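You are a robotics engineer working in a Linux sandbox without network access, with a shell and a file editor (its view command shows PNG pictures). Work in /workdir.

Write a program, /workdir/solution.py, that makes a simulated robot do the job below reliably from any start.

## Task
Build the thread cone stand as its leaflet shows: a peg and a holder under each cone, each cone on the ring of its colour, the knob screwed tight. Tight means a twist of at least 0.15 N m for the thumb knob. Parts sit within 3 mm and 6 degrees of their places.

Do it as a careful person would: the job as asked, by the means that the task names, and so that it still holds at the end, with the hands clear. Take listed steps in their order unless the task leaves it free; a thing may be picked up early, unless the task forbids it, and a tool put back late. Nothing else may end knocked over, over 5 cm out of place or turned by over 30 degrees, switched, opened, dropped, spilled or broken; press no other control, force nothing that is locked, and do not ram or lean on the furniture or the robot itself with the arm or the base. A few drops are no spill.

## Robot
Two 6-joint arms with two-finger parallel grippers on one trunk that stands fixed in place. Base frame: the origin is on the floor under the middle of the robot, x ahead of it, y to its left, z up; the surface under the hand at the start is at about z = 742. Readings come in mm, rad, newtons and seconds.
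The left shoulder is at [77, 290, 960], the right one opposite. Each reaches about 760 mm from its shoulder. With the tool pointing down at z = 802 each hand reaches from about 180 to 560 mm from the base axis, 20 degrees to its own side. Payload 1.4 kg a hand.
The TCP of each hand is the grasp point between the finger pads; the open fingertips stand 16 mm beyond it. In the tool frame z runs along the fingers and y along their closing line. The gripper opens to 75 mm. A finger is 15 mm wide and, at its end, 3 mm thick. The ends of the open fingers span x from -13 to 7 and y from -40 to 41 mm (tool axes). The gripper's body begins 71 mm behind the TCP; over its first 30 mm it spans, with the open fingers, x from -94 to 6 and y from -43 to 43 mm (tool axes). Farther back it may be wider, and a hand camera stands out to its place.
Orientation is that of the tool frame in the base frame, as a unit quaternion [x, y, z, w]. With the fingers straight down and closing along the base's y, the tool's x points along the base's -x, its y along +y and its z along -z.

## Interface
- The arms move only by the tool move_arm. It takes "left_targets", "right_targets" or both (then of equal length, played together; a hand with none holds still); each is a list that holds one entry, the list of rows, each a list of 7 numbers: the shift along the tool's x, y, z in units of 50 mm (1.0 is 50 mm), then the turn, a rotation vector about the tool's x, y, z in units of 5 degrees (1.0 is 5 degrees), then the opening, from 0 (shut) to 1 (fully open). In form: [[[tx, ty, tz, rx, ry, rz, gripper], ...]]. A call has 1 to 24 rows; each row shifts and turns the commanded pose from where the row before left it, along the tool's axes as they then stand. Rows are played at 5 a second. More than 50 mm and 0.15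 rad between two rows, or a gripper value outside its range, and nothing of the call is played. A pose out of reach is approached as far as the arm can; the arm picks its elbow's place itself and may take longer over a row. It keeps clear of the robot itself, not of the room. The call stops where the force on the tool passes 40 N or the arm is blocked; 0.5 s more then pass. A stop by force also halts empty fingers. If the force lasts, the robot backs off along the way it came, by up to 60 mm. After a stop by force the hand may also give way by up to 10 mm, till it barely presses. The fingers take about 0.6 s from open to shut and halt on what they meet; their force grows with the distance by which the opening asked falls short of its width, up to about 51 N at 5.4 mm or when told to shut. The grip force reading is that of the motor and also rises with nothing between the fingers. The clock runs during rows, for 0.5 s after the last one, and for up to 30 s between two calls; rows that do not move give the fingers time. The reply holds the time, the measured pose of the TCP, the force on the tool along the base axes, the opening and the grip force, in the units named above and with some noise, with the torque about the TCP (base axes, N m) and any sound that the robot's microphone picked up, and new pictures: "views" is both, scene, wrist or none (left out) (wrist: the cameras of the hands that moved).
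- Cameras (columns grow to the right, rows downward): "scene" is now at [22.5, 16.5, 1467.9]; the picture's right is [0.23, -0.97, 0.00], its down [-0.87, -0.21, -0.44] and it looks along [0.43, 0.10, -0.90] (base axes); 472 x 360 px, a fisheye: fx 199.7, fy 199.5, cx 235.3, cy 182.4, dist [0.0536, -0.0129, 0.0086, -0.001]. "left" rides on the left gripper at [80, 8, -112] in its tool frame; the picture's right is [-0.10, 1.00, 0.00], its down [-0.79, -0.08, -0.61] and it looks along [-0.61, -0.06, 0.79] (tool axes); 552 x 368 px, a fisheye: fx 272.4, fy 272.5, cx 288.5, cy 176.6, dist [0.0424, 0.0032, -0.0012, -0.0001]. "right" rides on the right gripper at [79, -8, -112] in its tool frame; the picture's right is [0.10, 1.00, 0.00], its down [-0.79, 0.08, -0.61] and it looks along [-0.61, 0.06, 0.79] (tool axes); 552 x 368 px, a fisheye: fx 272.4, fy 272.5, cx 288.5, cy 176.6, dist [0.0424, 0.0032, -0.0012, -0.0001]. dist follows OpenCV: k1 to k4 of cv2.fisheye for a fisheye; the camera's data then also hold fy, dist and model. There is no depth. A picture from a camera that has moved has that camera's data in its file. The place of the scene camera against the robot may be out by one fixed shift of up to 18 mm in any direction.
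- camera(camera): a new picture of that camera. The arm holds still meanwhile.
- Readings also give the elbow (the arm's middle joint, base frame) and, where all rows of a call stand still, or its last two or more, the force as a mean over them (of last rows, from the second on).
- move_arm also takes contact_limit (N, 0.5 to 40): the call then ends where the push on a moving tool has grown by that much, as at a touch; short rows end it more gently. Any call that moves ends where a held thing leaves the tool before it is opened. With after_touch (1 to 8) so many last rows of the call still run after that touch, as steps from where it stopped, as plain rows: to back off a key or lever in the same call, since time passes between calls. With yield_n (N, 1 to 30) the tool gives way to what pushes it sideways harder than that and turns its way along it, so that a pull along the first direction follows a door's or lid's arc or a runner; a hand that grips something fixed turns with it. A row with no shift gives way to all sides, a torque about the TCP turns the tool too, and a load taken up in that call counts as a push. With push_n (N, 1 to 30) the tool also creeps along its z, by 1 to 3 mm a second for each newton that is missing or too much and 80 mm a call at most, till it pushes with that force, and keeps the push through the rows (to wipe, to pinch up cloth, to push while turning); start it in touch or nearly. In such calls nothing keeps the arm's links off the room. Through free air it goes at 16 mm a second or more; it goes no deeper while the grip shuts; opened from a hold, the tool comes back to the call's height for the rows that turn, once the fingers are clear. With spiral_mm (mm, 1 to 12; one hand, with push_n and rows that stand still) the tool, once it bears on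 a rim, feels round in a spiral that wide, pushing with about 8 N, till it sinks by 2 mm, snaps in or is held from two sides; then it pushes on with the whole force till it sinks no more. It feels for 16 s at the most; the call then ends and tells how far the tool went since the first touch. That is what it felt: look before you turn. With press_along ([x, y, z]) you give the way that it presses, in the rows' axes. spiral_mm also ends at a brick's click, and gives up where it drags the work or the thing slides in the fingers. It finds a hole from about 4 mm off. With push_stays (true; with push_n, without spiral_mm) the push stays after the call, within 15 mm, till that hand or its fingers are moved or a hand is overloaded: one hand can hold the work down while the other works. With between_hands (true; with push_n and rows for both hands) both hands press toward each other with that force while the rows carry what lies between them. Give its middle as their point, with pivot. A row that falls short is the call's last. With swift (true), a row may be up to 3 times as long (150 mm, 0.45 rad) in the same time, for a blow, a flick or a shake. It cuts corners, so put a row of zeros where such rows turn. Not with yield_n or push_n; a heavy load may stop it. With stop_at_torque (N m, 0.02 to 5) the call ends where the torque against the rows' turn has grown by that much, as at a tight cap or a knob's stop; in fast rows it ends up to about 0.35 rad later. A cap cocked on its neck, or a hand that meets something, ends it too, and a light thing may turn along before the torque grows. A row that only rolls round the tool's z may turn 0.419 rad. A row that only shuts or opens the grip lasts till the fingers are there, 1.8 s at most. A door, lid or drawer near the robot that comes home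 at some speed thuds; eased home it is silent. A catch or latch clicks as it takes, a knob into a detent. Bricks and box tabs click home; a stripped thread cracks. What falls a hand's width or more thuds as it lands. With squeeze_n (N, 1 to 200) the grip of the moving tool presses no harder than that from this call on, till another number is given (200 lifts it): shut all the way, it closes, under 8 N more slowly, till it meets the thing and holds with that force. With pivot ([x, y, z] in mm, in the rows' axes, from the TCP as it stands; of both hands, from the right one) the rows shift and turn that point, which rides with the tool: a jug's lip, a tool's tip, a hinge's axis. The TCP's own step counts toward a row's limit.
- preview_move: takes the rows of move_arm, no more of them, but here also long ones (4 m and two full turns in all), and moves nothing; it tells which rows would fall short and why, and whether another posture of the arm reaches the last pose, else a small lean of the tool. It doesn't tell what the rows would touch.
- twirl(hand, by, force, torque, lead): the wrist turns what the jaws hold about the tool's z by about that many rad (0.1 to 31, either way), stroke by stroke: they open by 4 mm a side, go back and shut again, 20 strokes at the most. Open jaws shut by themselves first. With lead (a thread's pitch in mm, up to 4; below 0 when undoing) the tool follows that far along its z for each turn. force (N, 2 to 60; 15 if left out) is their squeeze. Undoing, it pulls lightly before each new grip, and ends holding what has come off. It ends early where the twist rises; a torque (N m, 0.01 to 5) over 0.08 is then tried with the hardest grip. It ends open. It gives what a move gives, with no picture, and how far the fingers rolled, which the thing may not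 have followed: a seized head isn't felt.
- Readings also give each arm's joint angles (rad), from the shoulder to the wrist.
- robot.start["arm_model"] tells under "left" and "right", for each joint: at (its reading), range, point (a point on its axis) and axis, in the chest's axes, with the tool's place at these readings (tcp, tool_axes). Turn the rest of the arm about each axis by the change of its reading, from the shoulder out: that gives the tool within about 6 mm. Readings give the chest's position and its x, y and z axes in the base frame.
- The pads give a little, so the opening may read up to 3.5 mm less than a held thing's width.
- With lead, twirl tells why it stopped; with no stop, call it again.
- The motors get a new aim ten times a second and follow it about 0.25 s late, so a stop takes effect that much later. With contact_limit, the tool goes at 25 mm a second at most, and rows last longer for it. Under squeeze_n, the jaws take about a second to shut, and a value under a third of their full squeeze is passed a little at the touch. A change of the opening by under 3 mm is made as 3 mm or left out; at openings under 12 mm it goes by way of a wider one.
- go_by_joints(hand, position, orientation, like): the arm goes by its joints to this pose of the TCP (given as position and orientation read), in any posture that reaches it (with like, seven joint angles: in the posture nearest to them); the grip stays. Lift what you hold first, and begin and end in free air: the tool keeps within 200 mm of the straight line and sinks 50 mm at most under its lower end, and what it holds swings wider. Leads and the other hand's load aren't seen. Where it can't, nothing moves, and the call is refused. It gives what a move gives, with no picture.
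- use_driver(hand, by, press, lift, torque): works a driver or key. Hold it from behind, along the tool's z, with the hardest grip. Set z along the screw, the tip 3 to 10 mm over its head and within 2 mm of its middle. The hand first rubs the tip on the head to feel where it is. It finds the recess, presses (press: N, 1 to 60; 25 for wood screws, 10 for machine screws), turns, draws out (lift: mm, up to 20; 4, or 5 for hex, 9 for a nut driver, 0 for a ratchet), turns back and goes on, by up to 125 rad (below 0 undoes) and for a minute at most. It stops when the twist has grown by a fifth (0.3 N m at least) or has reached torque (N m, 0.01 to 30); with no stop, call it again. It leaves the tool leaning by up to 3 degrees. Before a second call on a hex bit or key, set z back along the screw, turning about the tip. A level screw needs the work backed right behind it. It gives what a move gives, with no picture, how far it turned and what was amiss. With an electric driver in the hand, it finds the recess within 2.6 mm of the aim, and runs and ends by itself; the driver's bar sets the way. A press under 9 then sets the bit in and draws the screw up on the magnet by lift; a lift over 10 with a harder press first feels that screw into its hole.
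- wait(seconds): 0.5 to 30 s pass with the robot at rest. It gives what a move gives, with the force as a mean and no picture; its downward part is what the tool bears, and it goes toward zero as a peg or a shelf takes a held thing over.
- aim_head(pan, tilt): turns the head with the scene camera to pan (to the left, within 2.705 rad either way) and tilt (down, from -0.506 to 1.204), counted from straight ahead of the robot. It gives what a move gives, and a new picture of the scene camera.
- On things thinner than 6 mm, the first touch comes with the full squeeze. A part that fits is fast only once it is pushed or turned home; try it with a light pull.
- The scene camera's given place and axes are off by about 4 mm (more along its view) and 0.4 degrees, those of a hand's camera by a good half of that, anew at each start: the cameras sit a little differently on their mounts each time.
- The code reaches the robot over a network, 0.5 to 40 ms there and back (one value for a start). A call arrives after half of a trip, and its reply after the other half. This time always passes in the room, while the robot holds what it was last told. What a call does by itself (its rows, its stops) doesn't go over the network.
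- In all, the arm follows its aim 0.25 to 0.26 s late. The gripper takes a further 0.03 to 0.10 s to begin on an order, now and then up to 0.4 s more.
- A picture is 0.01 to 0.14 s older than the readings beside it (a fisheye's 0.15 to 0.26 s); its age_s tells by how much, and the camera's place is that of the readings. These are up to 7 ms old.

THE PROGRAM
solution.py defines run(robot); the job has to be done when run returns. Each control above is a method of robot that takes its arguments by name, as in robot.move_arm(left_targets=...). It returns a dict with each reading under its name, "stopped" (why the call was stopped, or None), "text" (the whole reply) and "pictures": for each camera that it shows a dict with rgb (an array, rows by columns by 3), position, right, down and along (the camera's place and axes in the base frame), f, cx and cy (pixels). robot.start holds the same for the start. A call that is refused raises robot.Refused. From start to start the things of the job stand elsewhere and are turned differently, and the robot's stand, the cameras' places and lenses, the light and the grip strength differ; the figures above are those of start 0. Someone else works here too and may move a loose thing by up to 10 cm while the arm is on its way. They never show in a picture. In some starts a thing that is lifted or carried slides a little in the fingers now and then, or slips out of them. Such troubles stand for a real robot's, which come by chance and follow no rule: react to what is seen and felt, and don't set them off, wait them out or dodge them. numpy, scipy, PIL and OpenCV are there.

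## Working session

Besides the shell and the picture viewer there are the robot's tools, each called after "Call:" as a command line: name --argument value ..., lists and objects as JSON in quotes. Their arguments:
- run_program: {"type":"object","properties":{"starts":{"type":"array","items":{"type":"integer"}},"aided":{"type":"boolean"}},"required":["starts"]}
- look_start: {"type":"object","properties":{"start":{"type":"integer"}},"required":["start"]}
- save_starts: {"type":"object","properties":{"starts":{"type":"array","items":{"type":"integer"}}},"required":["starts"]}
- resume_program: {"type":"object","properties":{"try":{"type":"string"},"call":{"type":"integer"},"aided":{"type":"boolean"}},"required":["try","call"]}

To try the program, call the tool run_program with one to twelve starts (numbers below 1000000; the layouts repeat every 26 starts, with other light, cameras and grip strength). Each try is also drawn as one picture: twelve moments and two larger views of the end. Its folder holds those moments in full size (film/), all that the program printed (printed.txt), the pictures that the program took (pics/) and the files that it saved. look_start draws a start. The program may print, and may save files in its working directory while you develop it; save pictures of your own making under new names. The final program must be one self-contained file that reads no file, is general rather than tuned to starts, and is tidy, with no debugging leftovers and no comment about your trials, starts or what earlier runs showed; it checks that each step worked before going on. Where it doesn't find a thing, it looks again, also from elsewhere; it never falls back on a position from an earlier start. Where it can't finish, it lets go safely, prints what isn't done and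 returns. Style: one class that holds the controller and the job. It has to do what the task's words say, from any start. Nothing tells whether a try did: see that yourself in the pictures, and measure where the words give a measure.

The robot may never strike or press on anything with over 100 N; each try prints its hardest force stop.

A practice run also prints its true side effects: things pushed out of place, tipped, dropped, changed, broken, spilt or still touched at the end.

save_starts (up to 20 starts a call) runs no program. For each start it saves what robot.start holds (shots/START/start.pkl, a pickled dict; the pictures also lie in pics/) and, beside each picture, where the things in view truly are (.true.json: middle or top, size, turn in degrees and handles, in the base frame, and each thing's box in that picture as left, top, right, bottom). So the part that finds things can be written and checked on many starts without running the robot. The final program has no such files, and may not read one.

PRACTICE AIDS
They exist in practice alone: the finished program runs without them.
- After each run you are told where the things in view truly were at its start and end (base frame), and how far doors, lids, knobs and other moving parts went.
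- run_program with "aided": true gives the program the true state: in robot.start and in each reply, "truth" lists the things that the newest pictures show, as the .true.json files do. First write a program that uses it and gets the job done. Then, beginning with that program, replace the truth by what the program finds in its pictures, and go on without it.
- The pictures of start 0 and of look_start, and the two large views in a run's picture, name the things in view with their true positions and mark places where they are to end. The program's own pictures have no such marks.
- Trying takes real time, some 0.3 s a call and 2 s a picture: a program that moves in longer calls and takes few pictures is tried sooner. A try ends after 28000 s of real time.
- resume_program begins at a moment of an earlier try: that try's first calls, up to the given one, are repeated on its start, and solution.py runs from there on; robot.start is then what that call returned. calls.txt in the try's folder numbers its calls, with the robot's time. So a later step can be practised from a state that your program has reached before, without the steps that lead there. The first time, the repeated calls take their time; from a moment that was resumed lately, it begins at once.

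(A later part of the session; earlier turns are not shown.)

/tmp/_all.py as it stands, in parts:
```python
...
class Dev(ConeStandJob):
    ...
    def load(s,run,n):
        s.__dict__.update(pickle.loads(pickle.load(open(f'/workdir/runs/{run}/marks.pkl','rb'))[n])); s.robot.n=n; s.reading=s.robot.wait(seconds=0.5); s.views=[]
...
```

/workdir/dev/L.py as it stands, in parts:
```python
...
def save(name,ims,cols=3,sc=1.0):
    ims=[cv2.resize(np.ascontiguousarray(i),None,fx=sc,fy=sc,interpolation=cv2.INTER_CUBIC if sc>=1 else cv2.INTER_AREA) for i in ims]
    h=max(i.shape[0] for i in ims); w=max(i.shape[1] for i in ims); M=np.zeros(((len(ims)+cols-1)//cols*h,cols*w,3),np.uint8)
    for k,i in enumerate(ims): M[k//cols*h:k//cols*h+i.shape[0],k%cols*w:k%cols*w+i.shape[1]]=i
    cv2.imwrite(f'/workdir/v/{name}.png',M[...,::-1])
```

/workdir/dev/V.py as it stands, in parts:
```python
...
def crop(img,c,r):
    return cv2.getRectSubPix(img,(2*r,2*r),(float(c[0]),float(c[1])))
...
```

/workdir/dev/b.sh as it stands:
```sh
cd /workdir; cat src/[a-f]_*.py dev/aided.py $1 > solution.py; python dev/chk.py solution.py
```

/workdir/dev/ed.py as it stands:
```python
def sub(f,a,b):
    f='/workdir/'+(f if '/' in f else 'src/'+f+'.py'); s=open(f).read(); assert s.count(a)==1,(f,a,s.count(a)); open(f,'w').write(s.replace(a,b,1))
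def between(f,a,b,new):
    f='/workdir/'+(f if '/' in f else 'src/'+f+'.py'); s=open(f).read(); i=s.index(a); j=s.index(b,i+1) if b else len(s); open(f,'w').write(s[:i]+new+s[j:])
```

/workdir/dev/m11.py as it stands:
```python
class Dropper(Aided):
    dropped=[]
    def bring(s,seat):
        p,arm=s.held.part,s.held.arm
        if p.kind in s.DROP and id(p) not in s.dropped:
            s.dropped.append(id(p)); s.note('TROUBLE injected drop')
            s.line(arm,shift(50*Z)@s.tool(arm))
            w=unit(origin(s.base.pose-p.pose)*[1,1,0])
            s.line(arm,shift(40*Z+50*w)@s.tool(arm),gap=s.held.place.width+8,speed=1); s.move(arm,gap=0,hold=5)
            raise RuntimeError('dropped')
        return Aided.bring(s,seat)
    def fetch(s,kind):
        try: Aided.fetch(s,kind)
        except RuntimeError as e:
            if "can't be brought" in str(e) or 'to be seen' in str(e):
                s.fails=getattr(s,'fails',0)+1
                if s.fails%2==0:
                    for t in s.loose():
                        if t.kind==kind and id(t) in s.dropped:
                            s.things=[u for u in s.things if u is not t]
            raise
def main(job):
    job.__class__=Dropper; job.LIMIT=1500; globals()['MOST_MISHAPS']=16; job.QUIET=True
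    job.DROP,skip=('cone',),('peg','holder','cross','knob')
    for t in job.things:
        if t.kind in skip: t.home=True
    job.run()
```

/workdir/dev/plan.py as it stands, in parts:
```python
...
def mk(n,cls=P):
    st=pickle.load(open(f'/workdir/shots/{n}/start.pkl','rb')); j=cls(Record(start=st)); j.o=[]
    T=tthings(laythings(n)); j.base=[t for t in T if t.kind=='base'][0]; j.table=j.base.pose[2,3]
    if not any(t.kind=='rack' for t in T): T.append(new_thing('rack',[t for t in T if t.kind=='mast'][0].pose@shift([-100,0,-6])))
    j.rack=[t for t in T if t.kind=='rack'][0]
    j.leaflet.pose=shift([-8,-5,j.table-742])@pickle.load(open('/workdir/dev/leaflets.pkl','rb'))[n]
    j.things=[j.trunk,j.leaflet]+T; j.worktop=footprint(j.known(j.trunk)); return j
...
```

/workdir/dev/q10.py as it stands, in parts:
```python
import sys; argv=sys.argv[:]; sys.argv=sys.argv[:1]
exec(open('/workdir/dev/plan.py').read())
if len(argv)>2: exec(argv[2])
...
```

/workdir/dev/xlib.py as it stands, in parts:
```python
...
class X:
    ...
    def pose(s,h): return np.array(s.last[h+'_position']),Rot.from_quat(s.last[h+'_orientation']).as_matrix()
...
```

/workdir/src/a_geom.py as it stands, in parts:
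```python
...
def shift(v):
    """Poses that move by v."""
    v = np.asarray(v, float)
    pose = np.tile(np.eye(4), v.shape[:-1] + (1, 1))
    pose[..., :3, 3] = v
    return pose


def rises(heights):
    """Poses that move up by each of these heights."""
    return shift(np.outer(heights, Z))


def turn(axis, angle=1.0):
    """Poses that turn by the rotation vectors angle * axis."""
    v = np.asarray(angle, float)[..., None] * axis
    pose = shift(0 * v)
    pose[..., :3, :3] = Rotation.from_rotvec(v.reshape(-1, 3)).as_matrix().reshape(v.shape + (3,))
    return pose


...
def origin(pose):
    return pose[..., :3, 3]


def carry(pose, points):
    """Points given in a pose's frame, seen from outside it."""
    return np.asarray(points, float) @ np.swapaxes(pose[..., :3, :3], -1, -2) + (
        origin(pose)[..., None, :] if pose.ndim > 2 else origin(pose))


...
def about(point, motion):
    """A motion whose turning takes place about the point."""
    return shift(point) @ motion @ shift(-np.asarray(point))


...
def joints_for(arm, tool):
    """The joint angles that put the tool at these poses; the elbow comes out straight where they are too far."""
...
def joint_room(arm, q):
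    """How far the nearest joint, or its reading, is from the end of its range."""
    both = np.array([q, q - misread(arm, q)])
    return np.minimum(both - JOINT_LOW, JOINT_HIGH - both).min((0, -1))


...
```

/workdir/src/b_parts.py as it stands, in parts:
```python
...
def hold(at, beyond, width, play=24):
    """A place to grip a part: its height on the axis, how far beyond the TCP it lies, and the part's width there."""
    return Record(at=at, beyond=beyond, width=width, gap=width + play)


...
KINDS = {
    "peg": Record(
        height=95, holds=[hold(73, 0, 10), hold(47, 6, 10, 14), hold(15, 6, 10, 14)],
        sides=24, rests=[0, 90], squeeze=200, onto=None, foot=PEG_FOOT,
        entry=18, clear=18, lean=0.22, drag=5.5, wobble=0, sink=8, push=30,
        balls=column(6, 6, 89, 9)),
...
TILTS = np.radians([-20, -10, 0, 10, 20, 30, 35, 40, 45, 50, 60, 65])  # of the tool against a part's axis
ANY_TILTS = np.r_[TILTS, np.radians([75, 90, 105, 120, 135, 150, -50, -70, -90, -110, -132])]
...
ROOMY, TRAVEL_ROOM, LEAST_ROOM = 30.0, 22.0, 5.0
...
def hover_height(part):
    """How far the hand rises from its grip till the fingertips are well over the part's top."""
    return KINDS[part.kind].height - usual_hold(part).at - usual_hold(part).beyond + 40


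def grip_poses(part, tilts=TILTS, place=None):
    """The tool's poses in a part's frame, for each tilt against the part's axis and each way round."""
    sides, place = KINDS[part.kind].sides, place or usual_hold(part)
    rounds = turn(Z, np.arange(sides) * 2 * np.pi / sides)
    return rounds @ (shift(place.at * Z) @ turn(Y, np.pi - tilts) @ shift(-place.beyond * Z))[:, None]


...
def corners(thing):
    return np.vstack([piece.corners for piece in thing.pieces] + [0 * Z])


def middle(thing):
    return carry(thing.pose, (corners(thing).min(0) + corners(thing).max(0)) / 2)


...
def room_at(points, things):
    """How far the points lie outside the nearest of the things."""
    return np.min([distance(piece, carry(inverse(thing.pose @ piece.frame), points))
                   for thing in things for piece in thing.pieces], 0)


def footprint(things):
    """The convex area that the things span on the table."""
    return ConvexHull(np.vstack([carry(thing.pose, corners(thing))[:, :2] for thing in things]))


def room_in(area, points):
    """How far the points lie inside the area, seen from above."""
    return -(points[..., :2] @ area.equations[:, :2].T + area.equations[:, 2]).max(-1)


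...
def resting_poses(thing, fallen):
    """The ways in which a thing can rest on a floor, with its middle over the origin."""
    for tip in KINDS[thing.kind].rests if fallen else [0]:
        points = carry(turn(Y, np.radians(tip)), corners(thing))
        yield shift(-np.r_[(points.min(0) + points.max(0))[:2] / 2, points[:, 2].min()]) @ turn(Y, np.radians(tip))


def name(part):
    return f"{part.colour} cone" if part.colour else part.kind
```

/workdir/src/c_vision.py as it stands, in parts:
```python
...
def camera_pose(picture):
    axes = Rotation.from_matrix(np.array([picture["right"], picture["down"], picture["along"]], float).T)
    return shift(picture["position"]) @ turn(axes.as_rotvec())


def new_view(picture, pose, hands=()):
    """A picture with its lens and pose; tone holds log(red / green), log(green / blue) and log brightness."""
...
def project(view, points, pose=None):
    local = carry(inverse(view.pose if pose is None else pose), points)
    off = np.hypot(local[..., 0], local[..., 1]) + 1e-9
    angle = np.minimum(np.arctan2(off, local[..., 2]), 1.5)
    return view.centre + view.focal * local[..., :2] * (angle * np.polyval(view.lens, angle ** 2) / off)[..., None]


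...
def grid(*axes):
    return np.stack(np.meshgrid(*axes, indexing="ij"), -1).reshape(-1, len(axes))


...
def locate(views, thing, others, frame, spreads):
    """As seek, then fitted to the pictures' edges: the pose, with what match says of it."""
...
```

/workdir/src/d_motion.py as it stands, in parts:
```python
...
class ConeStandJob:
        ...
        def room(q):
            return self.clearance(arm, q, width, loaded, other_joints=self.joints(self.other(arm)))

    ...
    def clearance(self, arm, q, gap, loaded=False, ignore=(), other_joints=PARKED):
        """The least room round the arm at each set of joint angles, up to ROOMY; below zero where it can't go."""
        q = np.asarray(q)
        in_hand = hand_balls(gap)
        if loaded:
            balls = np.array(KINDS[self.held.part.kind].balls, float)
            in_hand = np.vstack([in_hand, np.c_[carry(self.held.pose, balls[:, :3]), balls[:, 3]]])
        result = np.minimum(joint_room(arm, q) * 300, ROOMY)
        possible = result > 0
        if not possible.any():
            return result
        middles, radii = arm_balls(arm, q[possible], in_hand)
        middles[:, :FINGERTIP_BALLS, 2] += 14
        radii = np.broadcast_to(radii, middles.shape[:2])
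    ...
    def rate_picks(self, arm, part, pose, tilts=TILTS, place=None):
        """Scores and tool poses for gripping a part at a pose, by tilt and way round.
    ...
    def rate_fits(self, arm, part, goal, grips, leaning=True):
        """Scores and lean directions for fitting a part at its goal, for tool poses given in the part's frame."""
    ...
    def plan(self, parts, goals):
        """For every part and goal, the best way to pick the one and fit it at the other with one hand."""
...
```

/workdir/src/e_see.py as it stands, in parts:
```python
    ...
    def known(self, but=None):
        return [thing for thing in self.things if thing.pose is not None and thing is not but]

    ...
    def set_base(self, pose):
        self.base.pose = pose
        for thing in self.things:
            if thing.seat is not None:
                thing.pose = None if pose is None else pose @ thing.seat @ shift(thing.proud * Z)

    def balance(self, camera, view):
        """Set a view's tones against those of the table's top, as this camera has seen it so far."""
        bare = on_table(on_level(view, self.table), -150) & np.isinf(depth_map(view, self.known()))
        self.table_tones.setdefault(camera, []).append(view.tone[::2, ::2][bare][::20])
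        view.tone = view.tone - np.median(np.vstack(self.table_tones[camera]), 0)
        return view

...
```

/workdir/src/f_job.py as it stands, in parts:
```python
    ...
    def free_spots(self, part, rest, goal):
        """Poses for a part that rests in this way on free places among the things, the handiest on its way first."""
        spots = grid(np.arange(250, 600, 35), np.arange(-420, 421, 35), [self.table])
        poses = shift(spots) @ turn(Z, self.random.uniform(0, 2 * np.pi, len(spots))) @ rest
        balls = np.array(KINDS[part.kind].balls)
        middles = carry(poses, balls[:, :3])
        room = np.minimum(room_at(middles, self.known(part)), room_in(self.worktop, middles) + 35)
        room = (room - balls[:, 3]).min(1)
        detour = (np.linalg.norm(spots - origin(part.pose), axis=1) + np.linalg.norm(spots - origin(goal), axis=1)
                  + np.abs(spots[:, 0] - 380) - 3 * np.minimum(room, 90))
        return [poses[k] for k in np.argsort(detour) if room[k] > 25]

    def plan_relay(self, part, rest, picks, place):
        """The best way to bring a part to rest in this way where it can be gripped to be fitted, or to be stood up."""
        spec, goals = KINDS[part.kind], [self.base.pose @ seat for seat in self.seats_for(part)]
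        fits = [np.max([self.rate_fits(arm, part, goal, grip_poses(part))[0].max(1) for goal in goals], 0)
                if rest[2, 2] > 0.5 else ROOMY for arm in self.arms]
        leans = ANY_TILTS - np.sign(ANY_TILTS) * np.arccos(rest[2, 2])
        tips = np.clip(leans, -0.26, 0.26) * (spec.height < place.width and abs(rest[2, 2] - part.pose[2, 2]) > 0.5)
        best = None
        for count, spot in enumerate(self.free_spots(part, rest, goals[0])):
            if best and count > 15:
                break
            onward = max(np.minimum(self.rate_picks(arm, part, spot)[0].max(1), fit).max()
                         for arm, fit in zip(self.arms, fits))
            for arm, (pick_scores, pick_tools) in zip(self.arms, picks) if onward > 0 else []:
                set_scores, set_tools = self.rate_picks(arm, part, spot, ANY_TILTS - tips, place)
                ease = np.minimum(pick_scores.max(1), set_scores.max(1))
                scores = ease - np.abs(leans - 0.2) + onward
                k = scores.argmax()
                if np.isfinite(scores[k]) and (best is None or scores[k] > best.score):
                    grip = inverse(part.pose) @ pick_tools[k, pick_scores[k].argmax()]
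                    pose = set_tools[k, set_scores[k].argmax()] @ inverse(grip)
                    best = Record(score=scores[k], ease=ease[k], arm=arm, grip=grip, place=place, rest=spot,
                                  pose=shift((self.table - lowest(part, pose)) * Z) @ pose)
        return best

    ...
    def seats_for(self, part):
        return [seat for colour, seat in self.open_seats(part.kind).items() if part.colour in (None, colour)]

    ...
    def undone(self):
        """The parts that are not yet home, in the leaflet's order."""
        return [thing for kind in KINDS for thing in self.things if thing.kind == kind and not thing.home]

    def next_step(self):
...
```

View /workdir/runs/042_start212/film.png

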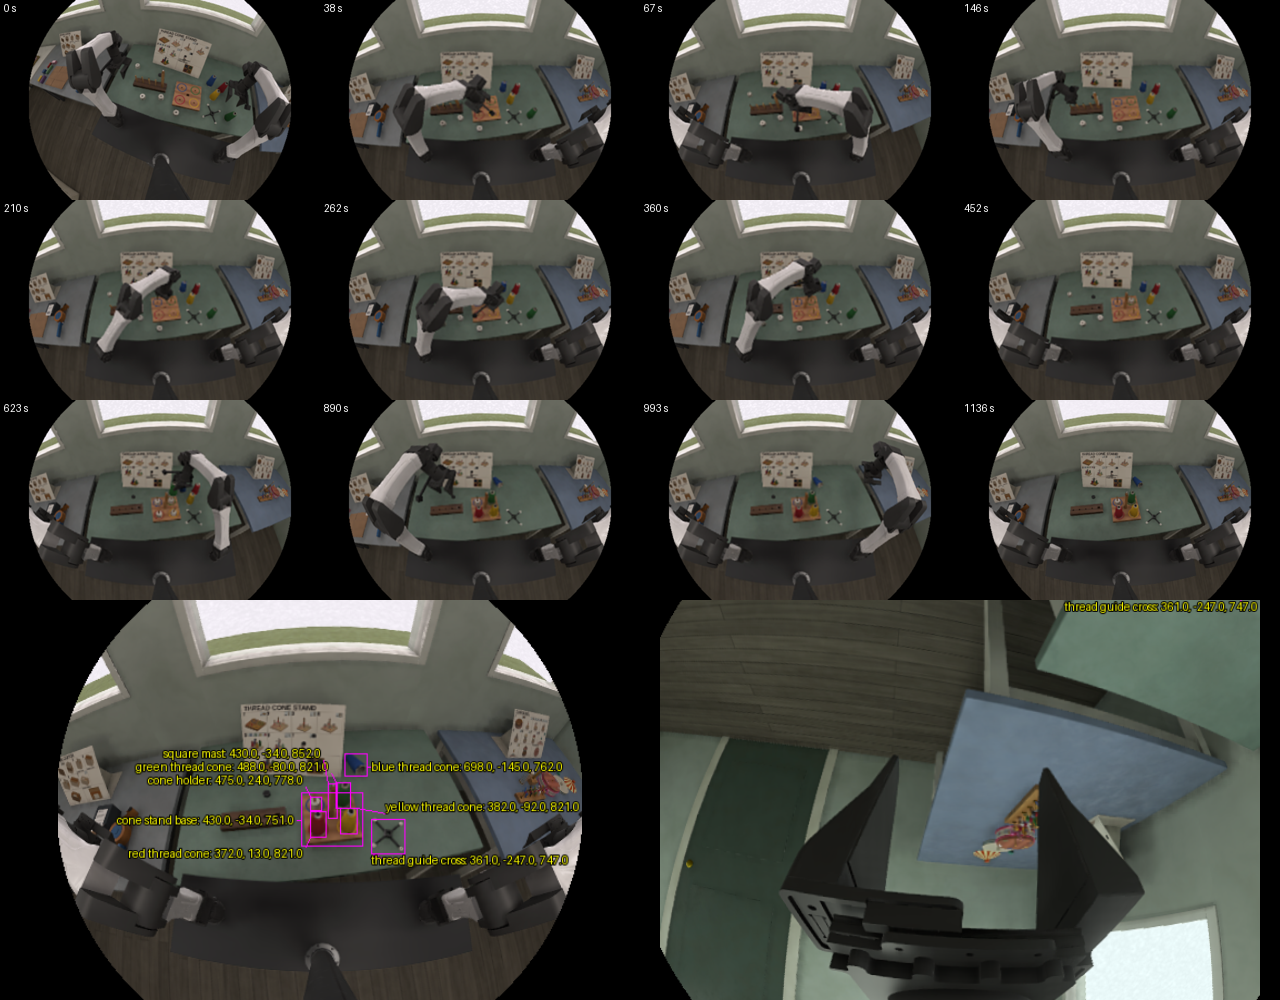

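```bash
cd /workdir; ls runs/042_start212 runs/042_start212/pics | head -30; ls runs/042_start212/pics | wc -l; cat runs/042_start212/pics/$(ls runs/042_start212/pics | grep right.json | tail -1)
```

```text
runs/042_start212:
calls.txt
film
film.png
pics
printed.txt
solution.py

runs/042_start212/pics:
000_left.json
000_left.png
000_right.json
000_right.png
000_scene.json
000_scene.png
004_scene.json
004_scene.png
007_left.json
007_left.png
009_left.json
009_left.png
012_left.json
012_left.png
014_left.json
014_left.png
017_left.json
017_left.png
019_left.json
019_left.png
022_left.json
360
{"position": [201.4, -56.9, 1170.4], "right": [0.0801, 0.8567, 0.5096], "down": [0.7997, -0.3604, 0.4803], "along": [0.5951, 0.369, -0.714], "f": 272.4, "cx": 288.5, "cy": 176.6, "fy": 272.5, "dist": [0.0424, 0.0032, -0.0012, -0.0001], "model": "fisheye", "age_s": 0.195}
```

```bash
cd /workdir; nproc; cp solution.py dev/final_042.py; cp -r src dev/src_042; (timeout 570 python dev/q10.py 'range(0,40)' > /tmp/a1.txt 2>&1 & timeout 570 python dev/q10.py 'range(40,80)' > /tmp/a2.txt 2>&1; wait); cat /tmp/a1.txt /tmp/a2.txt
```

```text
2
+ + + + + + +0(10)> + +0(14)> + + + +96(2)> + + +96(11)> + + + +96(8)> +96(14)> +96(8)> + + +96(10)> +0(10)> + +96(8)> +96(15)> +96(12)> FAIL30[ 623. -262.][-0.6  0.8]cone0r0 + FAIL32[ 422. -625.][0.9 0.4]cone200r0 +96(10)> +96(13)> + + + + +96(1)>
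+ +96(6)> + + +96(10)> + + FAIL47[ 656. -100.][0.6 0.8]leaflet1r0 +96(11)> + +96(2)> + + +96(11)> +96(9)>0(14)> + +96(9)> +96(1)> + +96(10)> + +96(15)> +0(10)> + +0(10)> +96(13)> +0(10)> + + + + FAIL71[ 593. -180.][1.  0.2]base0r0 +0(13)> + +96(13)> +0(11)> +96(12)> +96(11)> +
```

```bash
cd /workdir; cat > dev/r4.py <<'E'
import sys; argv=sys.argv[:]; sys.argv=sys.argv[:1]
exec(open('/workdir/dev/plan.py').read())
def case(seed):
    if seed==212:
        j=mk(4)
        for t in j.undone():
            if t.kind in('peg','mast','holder') or t.kind=='cone' and t.colour!='blue': t.seat=j.seats_for(t)[0]; t.home=True
        j.set_base(j.base.pose); part=[t for t in j.things if t.colour=='blue'][0]
        part.pose=shift([698,-145,j.table])@turn(Z,np.radians(YAW))@list(resting_poses(part,True))[1]; return j,part
    rng=np.random.default_rng(seed); kind='cone'; j=mk(seed%26)
    for k in list(KINDS)[:list(KINDS).index(kind)+1]:
        ps=[t for t in j.things if t.kind==k]; ps=[ps[i] for i in rng.permutation(len(ps))]
        for t in ps[:rng.integers(len(ps))] if k==kind else ps:
            s=j.seats_for(t); t.seat=max(s,key=lambda s:(j.base.pose@s)[0,3]); t.home=True
    j.set_base(j.base.pose); part=ps[-1]; rest=list(resting_poses(part,True))[1]
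    pts=np.vstack([corners(part),(part.pieces[0].corners[32:64]+part.pieces[0].corners[64:96])/2])
    free=lambda P:room_at(carry(P,pts),j.known(part)).min()>0
    while True:
        P=shift([*origin(part.pose)[:2],j.table])@turn(Z,rng.uniform(0,6.3))@shift([rng.uniform(0,90),0,0])@rest
        if free(P): break
    apex=carry(P,287*Z); sg=rng.choice([-1,1])
    for _ in range(int(rng.uniform(0,160))):
        Q=about(apex,turn(Z,sg/230))@P
        if not free(Q): break
        P=Q
    part.pose=P; return j,part
if 'r4' in argv[0]:
    import json
    fs=sorted(glob.glob('/workdir/runs/042_start212/pics/*right.json'))[-5:]; ims=[]
    for f in fs:
        p=json.load(open(f)); p['rgb']=cv2.imread(f[:-4]+'png')[...,::-1]; v=new_view(p,camera_pose(p)); u=project(v,np.array([698,-145,762.]))
        ims.append(crop(np.ascontiguousarray(p['rgb']),u,70))
    save('a',ims,5,1.5)
E
rm -f v/a.png; python dev/r4.py
```

```text
(no output)
```

View /workdir/v/a.png

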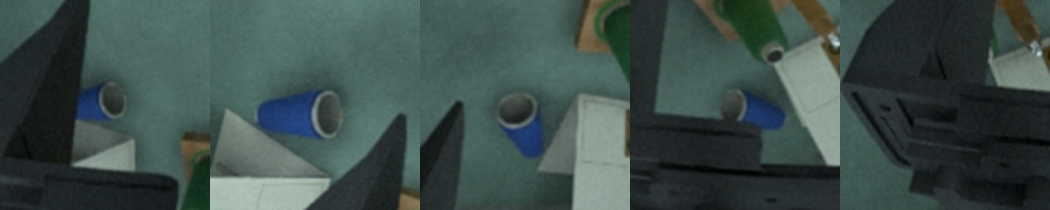

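```bash
cd /workdir; cat > dev/r5.py <<'E'
exec(open('/workdir/dev/r4.py').read())
import json
YAW=30; j,part=case(212)
fs=sorted(glob.glob('/workdir/runs/042_start212/pics/*right.json'))[-5:]
for f in fs[1:3]:
    p=json.load(open(f)); p['rgb']=cv2.imread(f[:-4]+'png')[...,::-1]; v=j.balance('right',new_view(p,camera_pose(p)))
    r=locate([v],part,[j.trunk],shift(middle(part)),[25,25,0,0,0,20]); print(carry(r.pose,57*Z),np.degrees(np.arctan2(r.pose[1,2],r.pose[0,2])),r.score)
print('leaflet',carry(j.leaflet.pose,corners(j.leaflet))[:8].round())
arm=j.arms[1]
for YAW in (15,25,35,45):
    j,part=case(212); o=[]
    for place in KINDS['cone'].holds+[hold(14,8,57,12),hold(22,10,56,12),hold(5,11,52,14)]:
        sc,tools=j.rate_picks(arm,part,part.pose,ANY_TILTS,place)
        q=joints_for(arm,rises(np.linspace(0,hover_height(part),4))@tools[:,:,None]); room=j.clearance(arm,q,place.gap,ignore=[part]).min(-1); k=np.unravel_index(room.argmax(),room.shape)
        o.append(f"at{place.at}: {room.max():.0f} (tilt{np.degrees(ANY_TILTS[k[0]]):.0f} jr{joint_room(arm,q[k]).min()*300:.0f})")
    print(YAW,*o)
E
python dev/r5.py
```

```text
[ 728.4 -115.5  762.1] 28.545092109285637 0.5531920320329612
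[ 770.8 -122.1  762.1] 26.457912071446835 0.48123731209954174
leaflet [[ 630.  -97.  740.]
 [ 771. -105. 1004.]
 [ 654.  322.  740.]
 [ 794.  315. 1004.]
 [ 634.  -97.  738.]
 [ 774. -105. 1002.]
 [ 658.  322.  738.]
 [ 798.  314. 1002.]]
15 at85: -1 (tilt150 jr64) at93: 3 (tilt150 jr57) at55: 4 (tilt150 jr175) at22: 13 (tilt135 jr94) at14: 18 (tilt135 jr127) at22: 17 (tilt135 jr104) at5: 26 (tilt135 jr157)
25 at85: -3 (tilt150 jr18) at93: 2 (tilt150 jr4) at55: 4 (tilt150 jr122) at22: 17 (tilt135 jr32) at14: 24 (tilt135 jr74) at22: 23 (tilt135 jr44) at5: 30 (tilt135 jr149)
35 at85: -10 (tilt-132 jr-10) at93: -10 (tilt150 jr17) at55: 4 (tilt150 jr24) at22: 15 (tilt135 jr133) at14: 26 (tilt135 jr84) at22: 20 (tilt135 jr143) at5: 30 (tilt135 jr116)
45 at85: -6 (tilt150 jr-6) at93: -6 (tilt150 jr-6) at55: 4 (tilt150 jr227) at22: 19 (tilt135 jr120) at14: 24 (tilt135 jr146) at22: 24 (tilt135 jr129) at5: 30 (tilt135 jr52)
```

```bash
cd /workdir; cat > dev/r6.py <<'E'
exec(open('/workdir/dev/r4.py').read())
if len(argv)>2: exec(argv[2])
out=[]
for seed in eval(argv[1]):
    if seed>1000: YAW=seed-1000
    j,part=case(212 if seed>1000 else seed); m0=middle(part)[:2].round(); ax=part.pose[:2,2]; t0=time.time()
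    if m0[0]<150: continue
    for t in j.things:
        if t.kind=='cone' and t is not part: t.home=True
    j.loose=lambda:[part]
    try:
        k=0
        while not part.home and k<30: j.next_step(); k+=1
        out.append('+'+''.join(x[9:]+'>' for x in j.o if 'RELAY' in x)+f'{time.time()-t0:.0f}s')
    except RuntimeError as e: out.append(f"FAIL{seed}{m0}{ax}r{part.relays}")
print(*out,flush=True)
E
(timeout 500 python dev/r6.py '[1015,1025,1031,1035,1045,1060]' & timeout 500 python dev/r6.py '[1075,1090,1120,1150,1180,1211]'; wait)
```

```text
+96(13)>0>3s +96>0>3s FAIL1031[ 698. -145.][0.9 0.5]r0 FAIL1035[ 698. -145.][0.8 0.6]r0 +96(5)>1s +96(10)>1s
+96(10)>1s +96(1)>0>2s +96(8)>0>2s +96(1)>0>2s +96(5)>0>4s +0(10)>2s
```

```bash
cd /workdir; cat > /tmp/e.py <<'E'
exec(open('/workdir/dev/ed.py').read())
between('f_job',"    def plan_relay(","        leans = ANY_TILTS",'''    def plan_relay(self, part, rest, picks, place):
        """The best way to bring a part to rest in this way where it can be gripped to be fitted, or to be stood up.

        Failing that, a lying part is brought to where it can be gripped from above and turned round.
        """
        spec, goals = KINDS[part.kind], [self.base.pose @ seat for seat in self.seats_for(part)]
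        if rest[2, 2] > 0.5:
            tilts = TILTS
            fits = [np.max([self.rate_fits(arm, part, goal, grip_poses(part))[0].max(1) for goal in goals], 0)
                    for arm in self.arms]
        else:
            tilts = np.r_[TILTS, np.pi / 2]
            fits = [np.where(tilts < np.pi / 2, ROOMY, 1)] * len(self.arms)
''')
sub('f_job',"if best and count > 15:","if best and best.onward > 1 and count > 15:")
sub('f_job',"self.rate_picks(arm, part, spot)[0].max(1), fit)","self.rate_picks(arm, part, spot, tilts)[0].max(1), fit)")
sub('f_job',"""best = Record(score=scores[k], ease=ease[k], arm=arm, grip=grip, place=place, rest=spot,
                                  pose=""","""best = Record(score=scores[k], ease=ease[k], onward=onward, arm=arm, grip=grip, place=place,
                                  rest=spot, pose=""")
E
python /tmp/e.py; (timeout 500 python dev/r6.py '[1015,1025,1028,1031,1033,1035,1040]' & timeout 500 python dev/r6.py '[30,32,47,71]'; wait)
cat > dev/r7.py <<'E'
exec(open('/workdir/dev/r4.py').read())
for seed in eval(argv[1]):
    j,part=case(seed); o=[]
    for place in KINDS['cone'].holds+[hold(14,8,57,12),hold(5,11,52,14),hold(109,12,23,12),hold(55,12,50,10)]:
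      b=[]
      for arm in j.arms:
        sc,tools=j.rate_picks(arm,part,part.pose,ANY_TILTS,place)
        q=joints_for(arm,rises(np.linspace(0,hover_height(part),4))@tools[:,:,None]); room=j.clearance(arm,q,place.gap,ignore=[part]).min(-1); k=np.unravel_index(room.argmax(),room.shape)
        b.append((room.max(),f"at{place.at}: {room.max():.0f} ({arm.name[0]}{np.degrees(ANY_TILTS[k[0]]):.0f})"))
      o.append(max(b)[1])
    print(seed,*o)
E
python dev/r7.py '[30,32,47,71]'
```

```text
+96(13)>0(5)>5s FAIL32[ 422. -625.][0.9 0.4]r0 FAIL47[ 656. -100.][0.6 0.8]r0 FAIL71[ 593. -180.][1.  0.2]r0
+96(13)>0>4s +96>0>3s +96(10)>96>0>5s +96(12)>96>0>5s +96(13)>96>0>5s +96>96>0>5s +96>96>0>5s
30 at85: 2 (r-90) at93: -1 (r-110) at55: 13 (r-70) at22: 18 (r-50) at14: 20 (r-50) at5: 20 (r-90) at109: 1 (r-90) at55: 12 (r-70)
32 at85: 20 (r135) at93: 26 (r105) at55: 26 (r135) at22: 29 (r90) at14: 30 (r90) at5: 30 (r90) at109: 27 (r120) at55: 30 (r105)
47 at85: -2 (r150) at93: -2 (r150) at55: -2 (r-110) at22: -3 (r150) at14: 1 (r150) at5: 5 (r150) at109: -3 (r150) at55: -4 (r-90)
71 at85: 10 (r120) at93: 13 (r135) at55: 4 (r120) at22: 5 (r105) at14: 9 (r105) at5: 9 (r105) at109: 23 (r135) at55: 4 (r120)
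```

```bash
cd /workdir; cat > dev/r8.py <<'E'
exec(open('/workdir/dev/r4.py').read())
ims=[]
for seed in eval(argv[1]):
    j,part=case(seed); im=np.full((330,480,3),255,np.uint8); px=lambda p:np.round(np.stack([240-p[...,1]/2.8,330-p[...,0]/2.8],-1)).astype(np.int32)
    for t in j.known(j.trunk):
        for pc in t.pieces: cv2.fillPoly(im,[cv2.convexHull(px(carry(t.pose,pc.corners)))],(255,0,0) if t is part else (120,120,120))
    cv2.polylines(im,[px(j.worktop.points[j.worktop.vertices])],True,(0,0,255))
    for rest,c in zip(resting_poses(part,True),((0,200,0),(255,0,255))):
        S=j.free_spots(part,rest,j.base.pose); print(seed,len(S),end='; ')
        for s in S: cv2.circle(im,tuple(px(carry(s,57*Z)).tolist()),4 if c[1] else 2,c,-1)
    ims.append(im)
save('a',ims,3)
E
rm -f v/a.png; python dev/r8.py '[32,71,30,47,9,15]'
```

```text
32 11; 32 0; 71 6; 71 2; 30 17; 30 10; 47 41; 47 18; 9 44; 9 28; 15 26; 15 7; 
```

View /workdir/v/a.png

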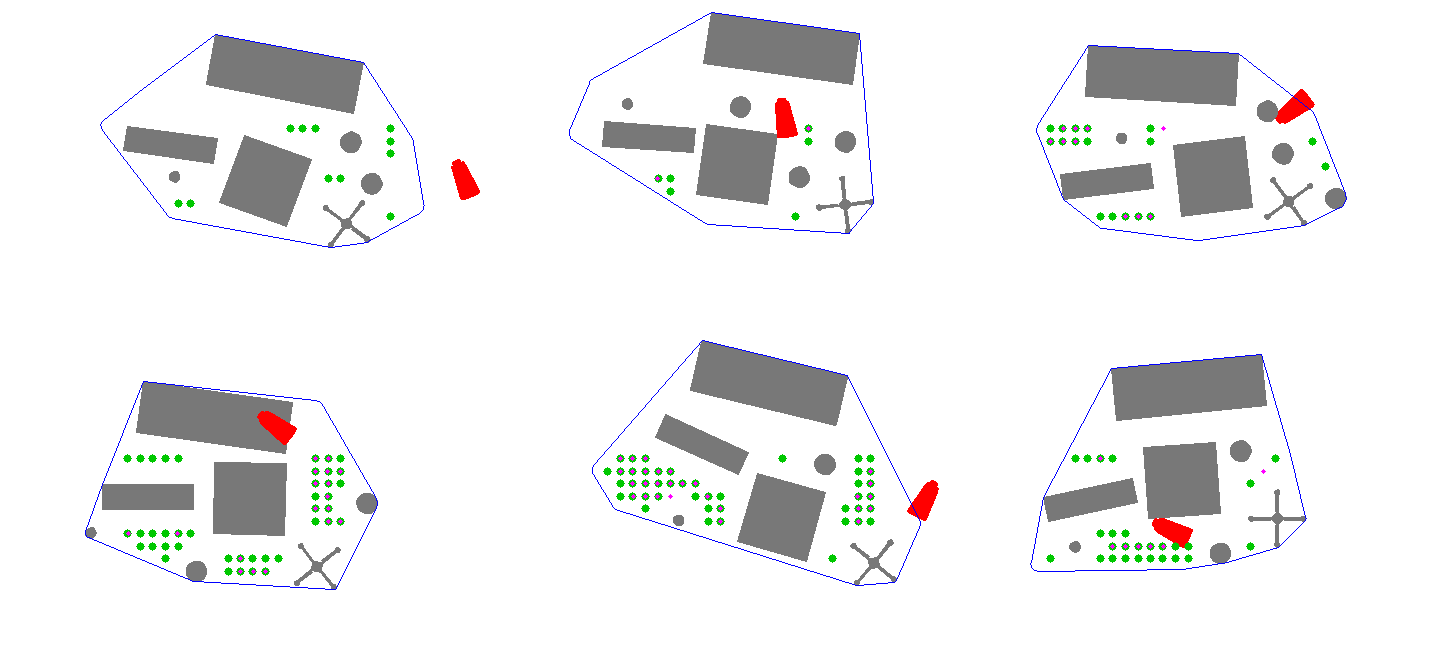

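```bash
cd /workdir; cat > /tmp/e.py <<'E'
exec(open('/workdir/dev/ed.py').read())
between('b_parts',"def footprint(","def room_in(",'''def footprint(things):
    """The convex area of the table that lies among these things, or behind them."""
    points = np.vstack([carry(thing.pose, corners(thing)) for thing in things])
    return ConvexHull(np.vstack([points, points + 300 * X])[:, :2])


''')
between('f_job',"        spots = grid(np.arange(250","        balls = np.array(KINDS",'''        spots = grid(np.arange(250, 600, 35), np.arange(-525, 526, 35), [self.table] * (1 if rest[2, 2] > 0.5 else 5))
        poses = shift(spots) @ turn(Z, self.random.uniform(0, 2 * np.pi, len(spots))) @ rest
''')
sub('f_job',"best.onward > 1 and count > 15","best.onward > 1 and count > 20")
E
python /tmp/e.py; (timeout 570 python dev/r6.py 'range(0,45)' & timeout 570 python dev/r6.py 'range(45,90)'; wait)
```

```text
+0>2s +96>0>3s +96>5s +0>3s +0s +0>3s +0(10)>2s +96>7s +0(14)>3s +96>7s +96>0>8s +96>0>10s +96(5)>96>0>13s +0>3s +0>4s +96(11)>8s +96>8s +96>4s +0>2s +96(8)>0>4s +96(10)>0>9s +96(8)>3s +96>7s +0s +96(10)>4s +96>0(10)>11s +0>3s +96(8)>2s +96(15)>7s +96(12)>6s +96(13)>4s +96>7s +96>0>6s +96(10)>4s +96(13)>8s +0>2s +0>4s +96>4s +96>0(10)>8s +96(1)>2s +0>3s +96(6)>2s +96>5s +0>3s +96(7)>5s
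+0s +0s FAIL47[ 656. -100.][0.6 0.8]r0 +96(11)>5s +96>7s +96(13)>4s +0>3s +96>0>8s +96(11)>7s +96(9)>0>9s +0s +96(9)>5s +96(1)>2s +96>3s +96>10s +0>3s +96(10)>0(10)>10s +0(10)>4s +96>9s +0(10)>3s +96>11s +0(10)>3s +0s +0>3s +96>6s +0>3s +96(13)>0(15)>3s +0(13)>3s +0>3s +96(13)>8s +0(11)>3s +96(12)>6s +96(11)>0>10s +0>1s +0>4s +96(2)>1s +96(10)>0>6s +96(8)>0>14s +0s +96(10)>0>6s +96>0>11s +96>0>6s +96>0>8s +96>9s
```

```bash
cd /workdir; cat dev/q6.py; grep -l 'left the tool' runs/*/notes.txt | tr '\n' ' '; echo; grep -h -A1 'SLID' runs/0[34]*/notes.txt | grep hold | sed 's/  */ /g' | cut -c1-170 | head -40
```

```text
import glob,sys,re,os,numpy as np
for r in sorted(glob.glob('/workdir/runs/'+sys.argv[1])):
    if not os.path.exists(r+'/notes.txt'): continue
    kind=None; o=[]; k=0; last=None
    for l in open(r+'/notes.txt'):
        l=re.sub(r'\s+',' ',l).replace('[ ','[').replace(' ]',']'); w=l.split()
        if len(w)<4: continue
        if w[2] in('=====','RELAY'): kind=w[3]; k=0; last=None
        if 'TROUBLE' in l and 'left the tool' in l: o.append(f'{w[0]}:{kind}:DROP')
        if w[2]=='hold':
            k+=1
            m=re.search(r'err \[(\S+) (\S+) (\S+)\] tilt (\S+)/(\d+) -> \[(\S+) (\S+) (\S+)\] tilt (\S+)/.* gap (\S+)',l)
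            if m:
                g=np.array(m.groups(),float)
                if k<=2 and (g[2]-(last[7] if last is not None else 0)>3.5 or abs(g[3]-g[4])>3.5): o.append(f'{w[0]}:{kind}#{k} dz{g[2]:.0f} tilt{g[3]:.0f}/{g[4]:.0f}')
                last=g
    if o: print(r.split('/')[-1].replace('_start',':'),*o)
runs/024_start31/notes.txt runs/026_start31/notes.txt runs/027_start64/notes.txt runs/032_start87/notes.txt runs/034_start117/notes.txt runs/034_start119/notes.txt runs/035_start115/notes.txt runs/038_start131/notes.txt runs/038_start149/notes.txt runs/038_start154/notes.txt runs/041_start158/notes.txt runs/041_start163/notes.txt 
 108 215.7 hold [0.7 0.3 0.8] [ 0.2 -4.2 0. ] 0.88 0.75 err [-4.8 -2.4 -3.5] tilt 0.6/1 -> [-3.4 -0.2 -2.7] tilt 3.5/1 gap 8.80
 437 768.6 hold [-1.1 -0.1 -4.1] [ 0.7 -6.9 0.2] 0.84 0.84 err [-0.9 -0.5 4.6] tilt 0.6/2 -> [-0.1 -2.5 0.7] tilt 6.4/2 gap 42.60
 513 905.5 hold [-0.9 0. 0.1] [-0. 1.7 0. ] 0.91 0.85 err [ 1. -0.6 0.1] tilt 0.1/0 -> [ 0.3 -1.2 0.2] tilt 1.6/0 gap 28.60
 117 241.9 hold [ 0.5 -0.1 0.1] [-0.3 -5.2 -0. ] 0.94 0.75 err [-3.9 2.7 -4.6] tilt 0.2/0 -> [-1.9 0.9 -4.4] tilt 5.4/0 gap 8.80
 88 191.2 hold [ 0.3 -0. 0.4] [-0.1 -2.3 -0. ] 0.91 0.64 err [-2. 0.5 -0.5] tilt 0.3/1 -> [-1.1 -0.3 -0.2] tilt 2.4/1 gap 8.70
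 127 260.1 hold [-2.5 0.5 -6.5] [-0.2 3.7 0. ] 0.84 0.77 err [ 0.9 -0.3 -1.9] tilt 0.3/0 -> [-1.3 3.2 -8.4] tilt 3.6/0 gap 8.70
 129 263.2 hold [ 1.3 -0.1 7.1] [-0. -4.2 0. ] 0.86 0.55 err [-1.2 2.7 -8.5] tilt 0.4/4 -> [ 1.5 0.3 -1.4] tilt 4.6/4 gap 8.70
 131 266.1 hold [-1.1 0.2 -8. ] [-0. 3.2 -0. ] 0.84 0.68 err [ 1. -0.2 -1.8] tilt 0.4/0 -> [-0.4 1.8 -9.7] tilt 2.8/0 gap 8.70
 133 269.2 hold [-0.1 -0.2 1.2] [-0.1 -5.7 -0. ] 0.91 0.65 err [ -0.3 2.3 -10.2] tilt 0.1/2 -> [ 2.1 0.1 -8.9] tilt 5.7/2 gap 8.70
 482 897.2 hold [ 0.1 0.1 -4. ] [ 0.2 0.4 -0.4] 0.80 0.92 err [0. 0.2 3.9] tilt 0.9/2 -> [ 0.1 0.4 -0.1] tilt 1.4/2 gap 26.90
 151 301.6 hold [ 0.2 0.2 -1.3] [-0.3 -2.7 -0. ] 0.90 0.54 err [-0.9 0.9 -1.3] tilt 0.3/2 -> [-0.1 -0.2 -2.5] tilt 3.0/2 gap 8.70
 175 342.4 hold [-0.3 0.1 -0.1] [-0. -3.7 0. ] 0.91 0.57 err [-1.4 0.5 -0.9] tilt 1.1/1 -> [-0.1 0.6 -0.9] tilt 2.6/1 gap 8.60
 701 1409.5 hold [ 0.3 0.3 -6.9] [-0. -0.5 -0. ] 0.86 0.58 err [0.6 1.2 7.6] tilt 0.6/1 -> [0.1 1. 0.7] tilt 1.0/1 gap 27.20
 93 201.8 hold [ 0.4 0. -0.5] [-0.2 -3.3 -0. ] 0.89 0.52 err [-1.7 1.7 -0.4] tilt 0.3/3 -> [-0.2 0.8 -0.8] tilt 3.5/3 gap 8.70
 124 247.2 hold [ 0.2 0.3 -7.3] [ -0.3 -13.1 -0.1] 0.88 0.73 err [-9.6 2.2 -1.8] tilt 0.3/1 -> [-4. -0. -8.4] tilt 13.0/1 gap 8.80
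 64 151.8 hold [ 0.7 -0. 0.1] [-0.2 -3.5 -0. ] 0.93 0.71 err [-3.2 2.4 0.5] tilt 0.3/0 -> [-1.3 1.3 0.5] tilt 3.8/0 gap 8.50
 106 222.2 hold [ 0.3 -0. 0.3] [-0.6 -4.7 -0.1] 0.96 1.00 err [ 1.7 1.2 -0.5] tilt 0.7/5 -> [ 3.1 -0.6 -0.1] tilt 4.1/5 gap 8.70
 112 232.4 hold [-0.8 0. -0.1] [ 0.1 -6.3 0. ] 0.95 1.00 err [-3.2 3.3 1.4] tilt 2.2/1 -> [-2.2 1.6 1.6] tilt 4.1/1 gap 8.50
 373 692.0 hold [ -2. -0.9 -22.7] [-1. 1.9 0. ] 0.69 0.77 err [ 4.8 -1.9 21.5] tilt 1.3/2 -> [ 1.8 0.1 -1.2] tilt 3.4/2 gap 38.10
 223 410.2 hold [ 0.1 -0. -1. ] [ 0.1 0. -0.1] 0.93 0.82 err [-0.5 -1.3 -0.8] tilt 0.5/1 -> [-0.4 -1.3 -1.8] tilt 0.6/1 gap 17.20
 348 771.9 hold [ 1.2 0.1 -8.9] [ 0. -4.9 -0. ] 0.84 0.81 err [-3.5 -1.1 9.3] tilt 1.3/7 -> [-1.5 1.7 0.3] tilt 3.8/7 gap 40.50
 377 904.3 hold [2.7 0.3 0.4] [ 0.1 -4.3 0. ] 0.86 0.88 err [-0.4 2.1 3.4] tilt 96.0/87 -> [-0.7 1.9 -1.4] tilt 91.7/87 gap 42.60
 64 153.2 hold [ 0.9 0. -3.3] [-0.3 0. -0. ] 0.92 1.00 err [-3.6 -0.3 1.3] tilt 1.2/1 -> [-3. 0.3 -2. ] tilt 1.1/1 gap 17.20
 288 675.7 hold [ 7.6 0.3 -2.2] [ -0.2 -11.9 -0.1] 0.84 0.85 err [-1.9 1.9 16.2] tilt 96.0/83 -> [-0.3 -1.3 3.1] tilt 84.1/83 gap 42.50
 234 562.8 hold [ 0.4 0.4 -0.9] [-0.5 22.5 0.1] 0.74 1.00 err [ -3.1 -5.3 -14.2] tilt 94.5/75 -> [-0.4 -1.5 -0.8] tilt 72.8/75 gap 57.10
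```

```bash
cd /workdir; python dev/q6.py '0[234]*'; for f in $(grep -l 'left the tool' runs/*/notes.txt); do echo $f | cut -c6-18; grep -B7 'TROUBLE.*left the tool' $f | grep '=====\|gripped\|TEXT\|RELAY' | sed 's/  */ /g' | cut -c1-90 | tr '\n' '|'; echo; done; grep -B6 -A3 '^ *373 .*SLID' runs/03*/notes.txt | sed 's/  */ /g' | cut -c6-190
```

```text
024:30 153:peg#2 dz-4 tilt0/4
024:31 607:knob#2 dz-1 tilt0/6
026:34 104:peg#1 dz4 tilt1/1
027:60 459:blue#1 dz5 tilt2/2 538:knob#2 dz-2 tilt0/6
027:64 628:knob#2 dz-1 tilt0/6
029:54 91:cross#2 dz6 tilt0/1
031:79 110:peg#2 dz-2 tilt0/4
031:80 437:red#2 dz5 tilt1/2
032:83 127:peg#1 dz4 tilt0/1
032:86 397:blue#1 dz4 tilt2/2
032:87 382:green:DROP
033:104 179:mast#1 dz22 tilt2/1
034:104 377:green#1 dz5 tilt2/2 482:cross#2 dz4 tilt1/2
034:115 495:cross#2 dz5 tilt0/0 660:cross#2 dz7 tilt0/1 701:cross#2 dz8 tilt1/1 742:cross#2 dz6 tilt0/0
034:117 352:red:DROP 353:red:DROP
034:118 126:peg#2 dz-9 tilt0/13
034:119 338:blue:DROP
035:115 391:red:DROP
035:121 214:holder#1 dz4 tilt0/0
038:131 447:green:DROP
038:149 373:yellow#1 dz22 tilt1/2 419:green:DROP
038:154 392:green:DROP 477:green#1 dz23 tilt96/96
041:156 117:green#1 dz6 tilt2/2 154:red#1 dz4 tilt2/1 245:blue#1 dz5 tilt96/96 346:yellow#1 dz6 tilt97/96 348:yellow#2 dz9 tilt1/7
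041:158 377:blue#1 dz3 tilt96/87 379:blue#2 dz0 tilt1/5 418:red:DROP
041:159 304:blue#1 dz4 tilt96/95 321:blue#1 dz4 tilt95/95
041:163 288:blue#1 dz16 tilt96/83 328:yellow:DROP
041:175 234:yellow#1 dz-14 tilt94/75
024_start31/n

026_start31/n

027_start64/n

032_start87/n
 373 654.3 ===== green cone right 10.00 44.15 [ 530.6 -437.8 742. ] green| 379 666.6 gripped [-2. 2.3 -3.1] 45.60 17.10| 382 670.5 TEXT ['stopped in row 5 (right hand): the held thing left the tool; the command|
034_start117/
 344 638.6 ===== red cone left 35.00 39.83 [578.6 109. 742. ] red| 351 656.4 gripped [-1.7 -0.2 -1.8] 44.50 19.60| 352 658.7 TEXT ['stopped in row 7 (left hand): the held thing left the tool; the commande| 353 660.5 TEXT ['stopped in row 5 (left hand): the held thing left the tool; the commande|
034_start119/
 329 593.0 ===== blue cone right 60.00 35.52 [ 566.8 -244.1 742. ] blue| 335 609.7 gripped [-2.2 -0.6 0.3] 43.30 16.20| 338 614.7 TEXT ['stopped in row 5 (right hand): the held thing left the tool; the command|
035_start115/
 383 698.3 ===== red cone right 10.00 44.21 [ 414.9 -318.4 742. ] red| 388 708.2 gripped [-1. 0.9 -2.6] 46.00 15.70| 391 713.9 TEXT ['heard: thud', 'stopped in row 6 (right hand): the held thing left the to|
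038_start131/
 437 760.7 ===== green cone left 60.00 37.33 [ 424. -280. 742.] green| 444 777.5 gripped [-1.3 -0.1 -0.5] 42.50 50.50| 447 782.0 TEXT ['heard: thud', 'stopped in row 6 (left hand): the held thing left the too|
038_start149/
 411 747.4 ===== green cone right 20.00 39.05 [ 557. -224. 742.] green| 416 755.6 gripped [-1.6 -0.5 -1.6] 45.50 52.80| 419 760.5 TEXT ['heard: thud', 'stopped in row 5 (right hand): the held thing left the to|
038_start154/
 384 671.2 ===== green cone right 10.00 44.23 [ 370.4 -225.9 742. ] green| 389 679.0 gripped [ 0.9 -1.3 -0.9] 44.90 60.50| 392 684.1 TEXT ['heard: thud', 'stopped in row 7 (right hand): the held thing left the to|
041_start158/
 408 955.5 ===== red cone left 60.00 28.66 [ 461. -245.7 742. ] red| 415 973.9 gripped [-2.3 -0.3 -0.4] 43.70 15.70| 418 978.1 TEXT ['stopped in row 5 (left hand): the held thing left the tool; the commande|
041_start163/
 320 722.3 RELAY yellow cone right [ 506.8 -362.6 772. ] [ 502.6 -293.3 772. ] 30.16 55 96| 325 740.0 gripped [-0.5 -0.7 -1.4] 50.80 16.10| 328 744.1 TEXT ['heard: thud', 'stopped in row 5 (right hand): the held thing left the to|
038_start149/notes.txt- 361 669.8 base 0.61 0.62 [-0.5 0.4 0.8] [ 0. 0.1 -0. ]
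038_start149/notes.txt- 361 669.8 VERIFY holder 0.00 [-0.7 -1.3 0.3] 0.79 0.90 true [-1.7 -0.8 0. ] tilt 0 base [464.0, -46.0, 762.0] 81.0
038_start149/notes.txt- 361 669.8 MARK
038_start149/notes.txt- 361 669.8 ===== yellow cone left 60.00 36.02 [625.8 -57.9 742. ] yellow
038_start149/notes.txt- 365 682.0 inspect [-1. -0.8 -0.7] 0.45 0.55 err [-1.2 -1.2 -1.5] tilt 0.0/0
038_start149/notes.txt- 371 690.0 gripped [-3.3 0.4 -1. ] 43.70 53.30
038_start149/notes.txt: 373 692.0 SLID [ 4.4 39.7 30.8]
038_start149/notes.txt- 373 692.0 hold [ -2. -0.9 -22.7] [-1. 1.9 0. ] 0.69 0.77 err [ 4.8 -1.9 21.5] tilt 1.3/2 -> [ 1.8 0.1 -1.2] tilt 3.4/2 gap 38.10
038_start149/notes.txt- 373 692.0 bring yellow cone 29.22 [ 0.1 -1. 0. ]
038_start149/notes.txt- 375 695.2 hold [-0.7 0.3 -0.1] [-0.4 -0. -0. ] 0.75 0.77 err [ 0.7 0.1 -0.8] tilt 1.3/2 -> [ 0.7 0.8 -0.9] tilt 1.6/2 gap 38.10
```

```bash
cd /workdir; sed -i "s/job.DROP,skip=('cone',),/job.DROP,skip=('cone','mast'),/; s/job.LIMIT=1500/job.LIMIT=1700/" dev/m11.py; sh dev/b.sh dev/m11.py; python - <<'E'
import pickle,numpy as np
from scipy.spatial import ConvexHull
print(len(pickle.dumps(ConvexHull(np.random.rand(10,2)))))
E
```

```text
unused time
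1127
```

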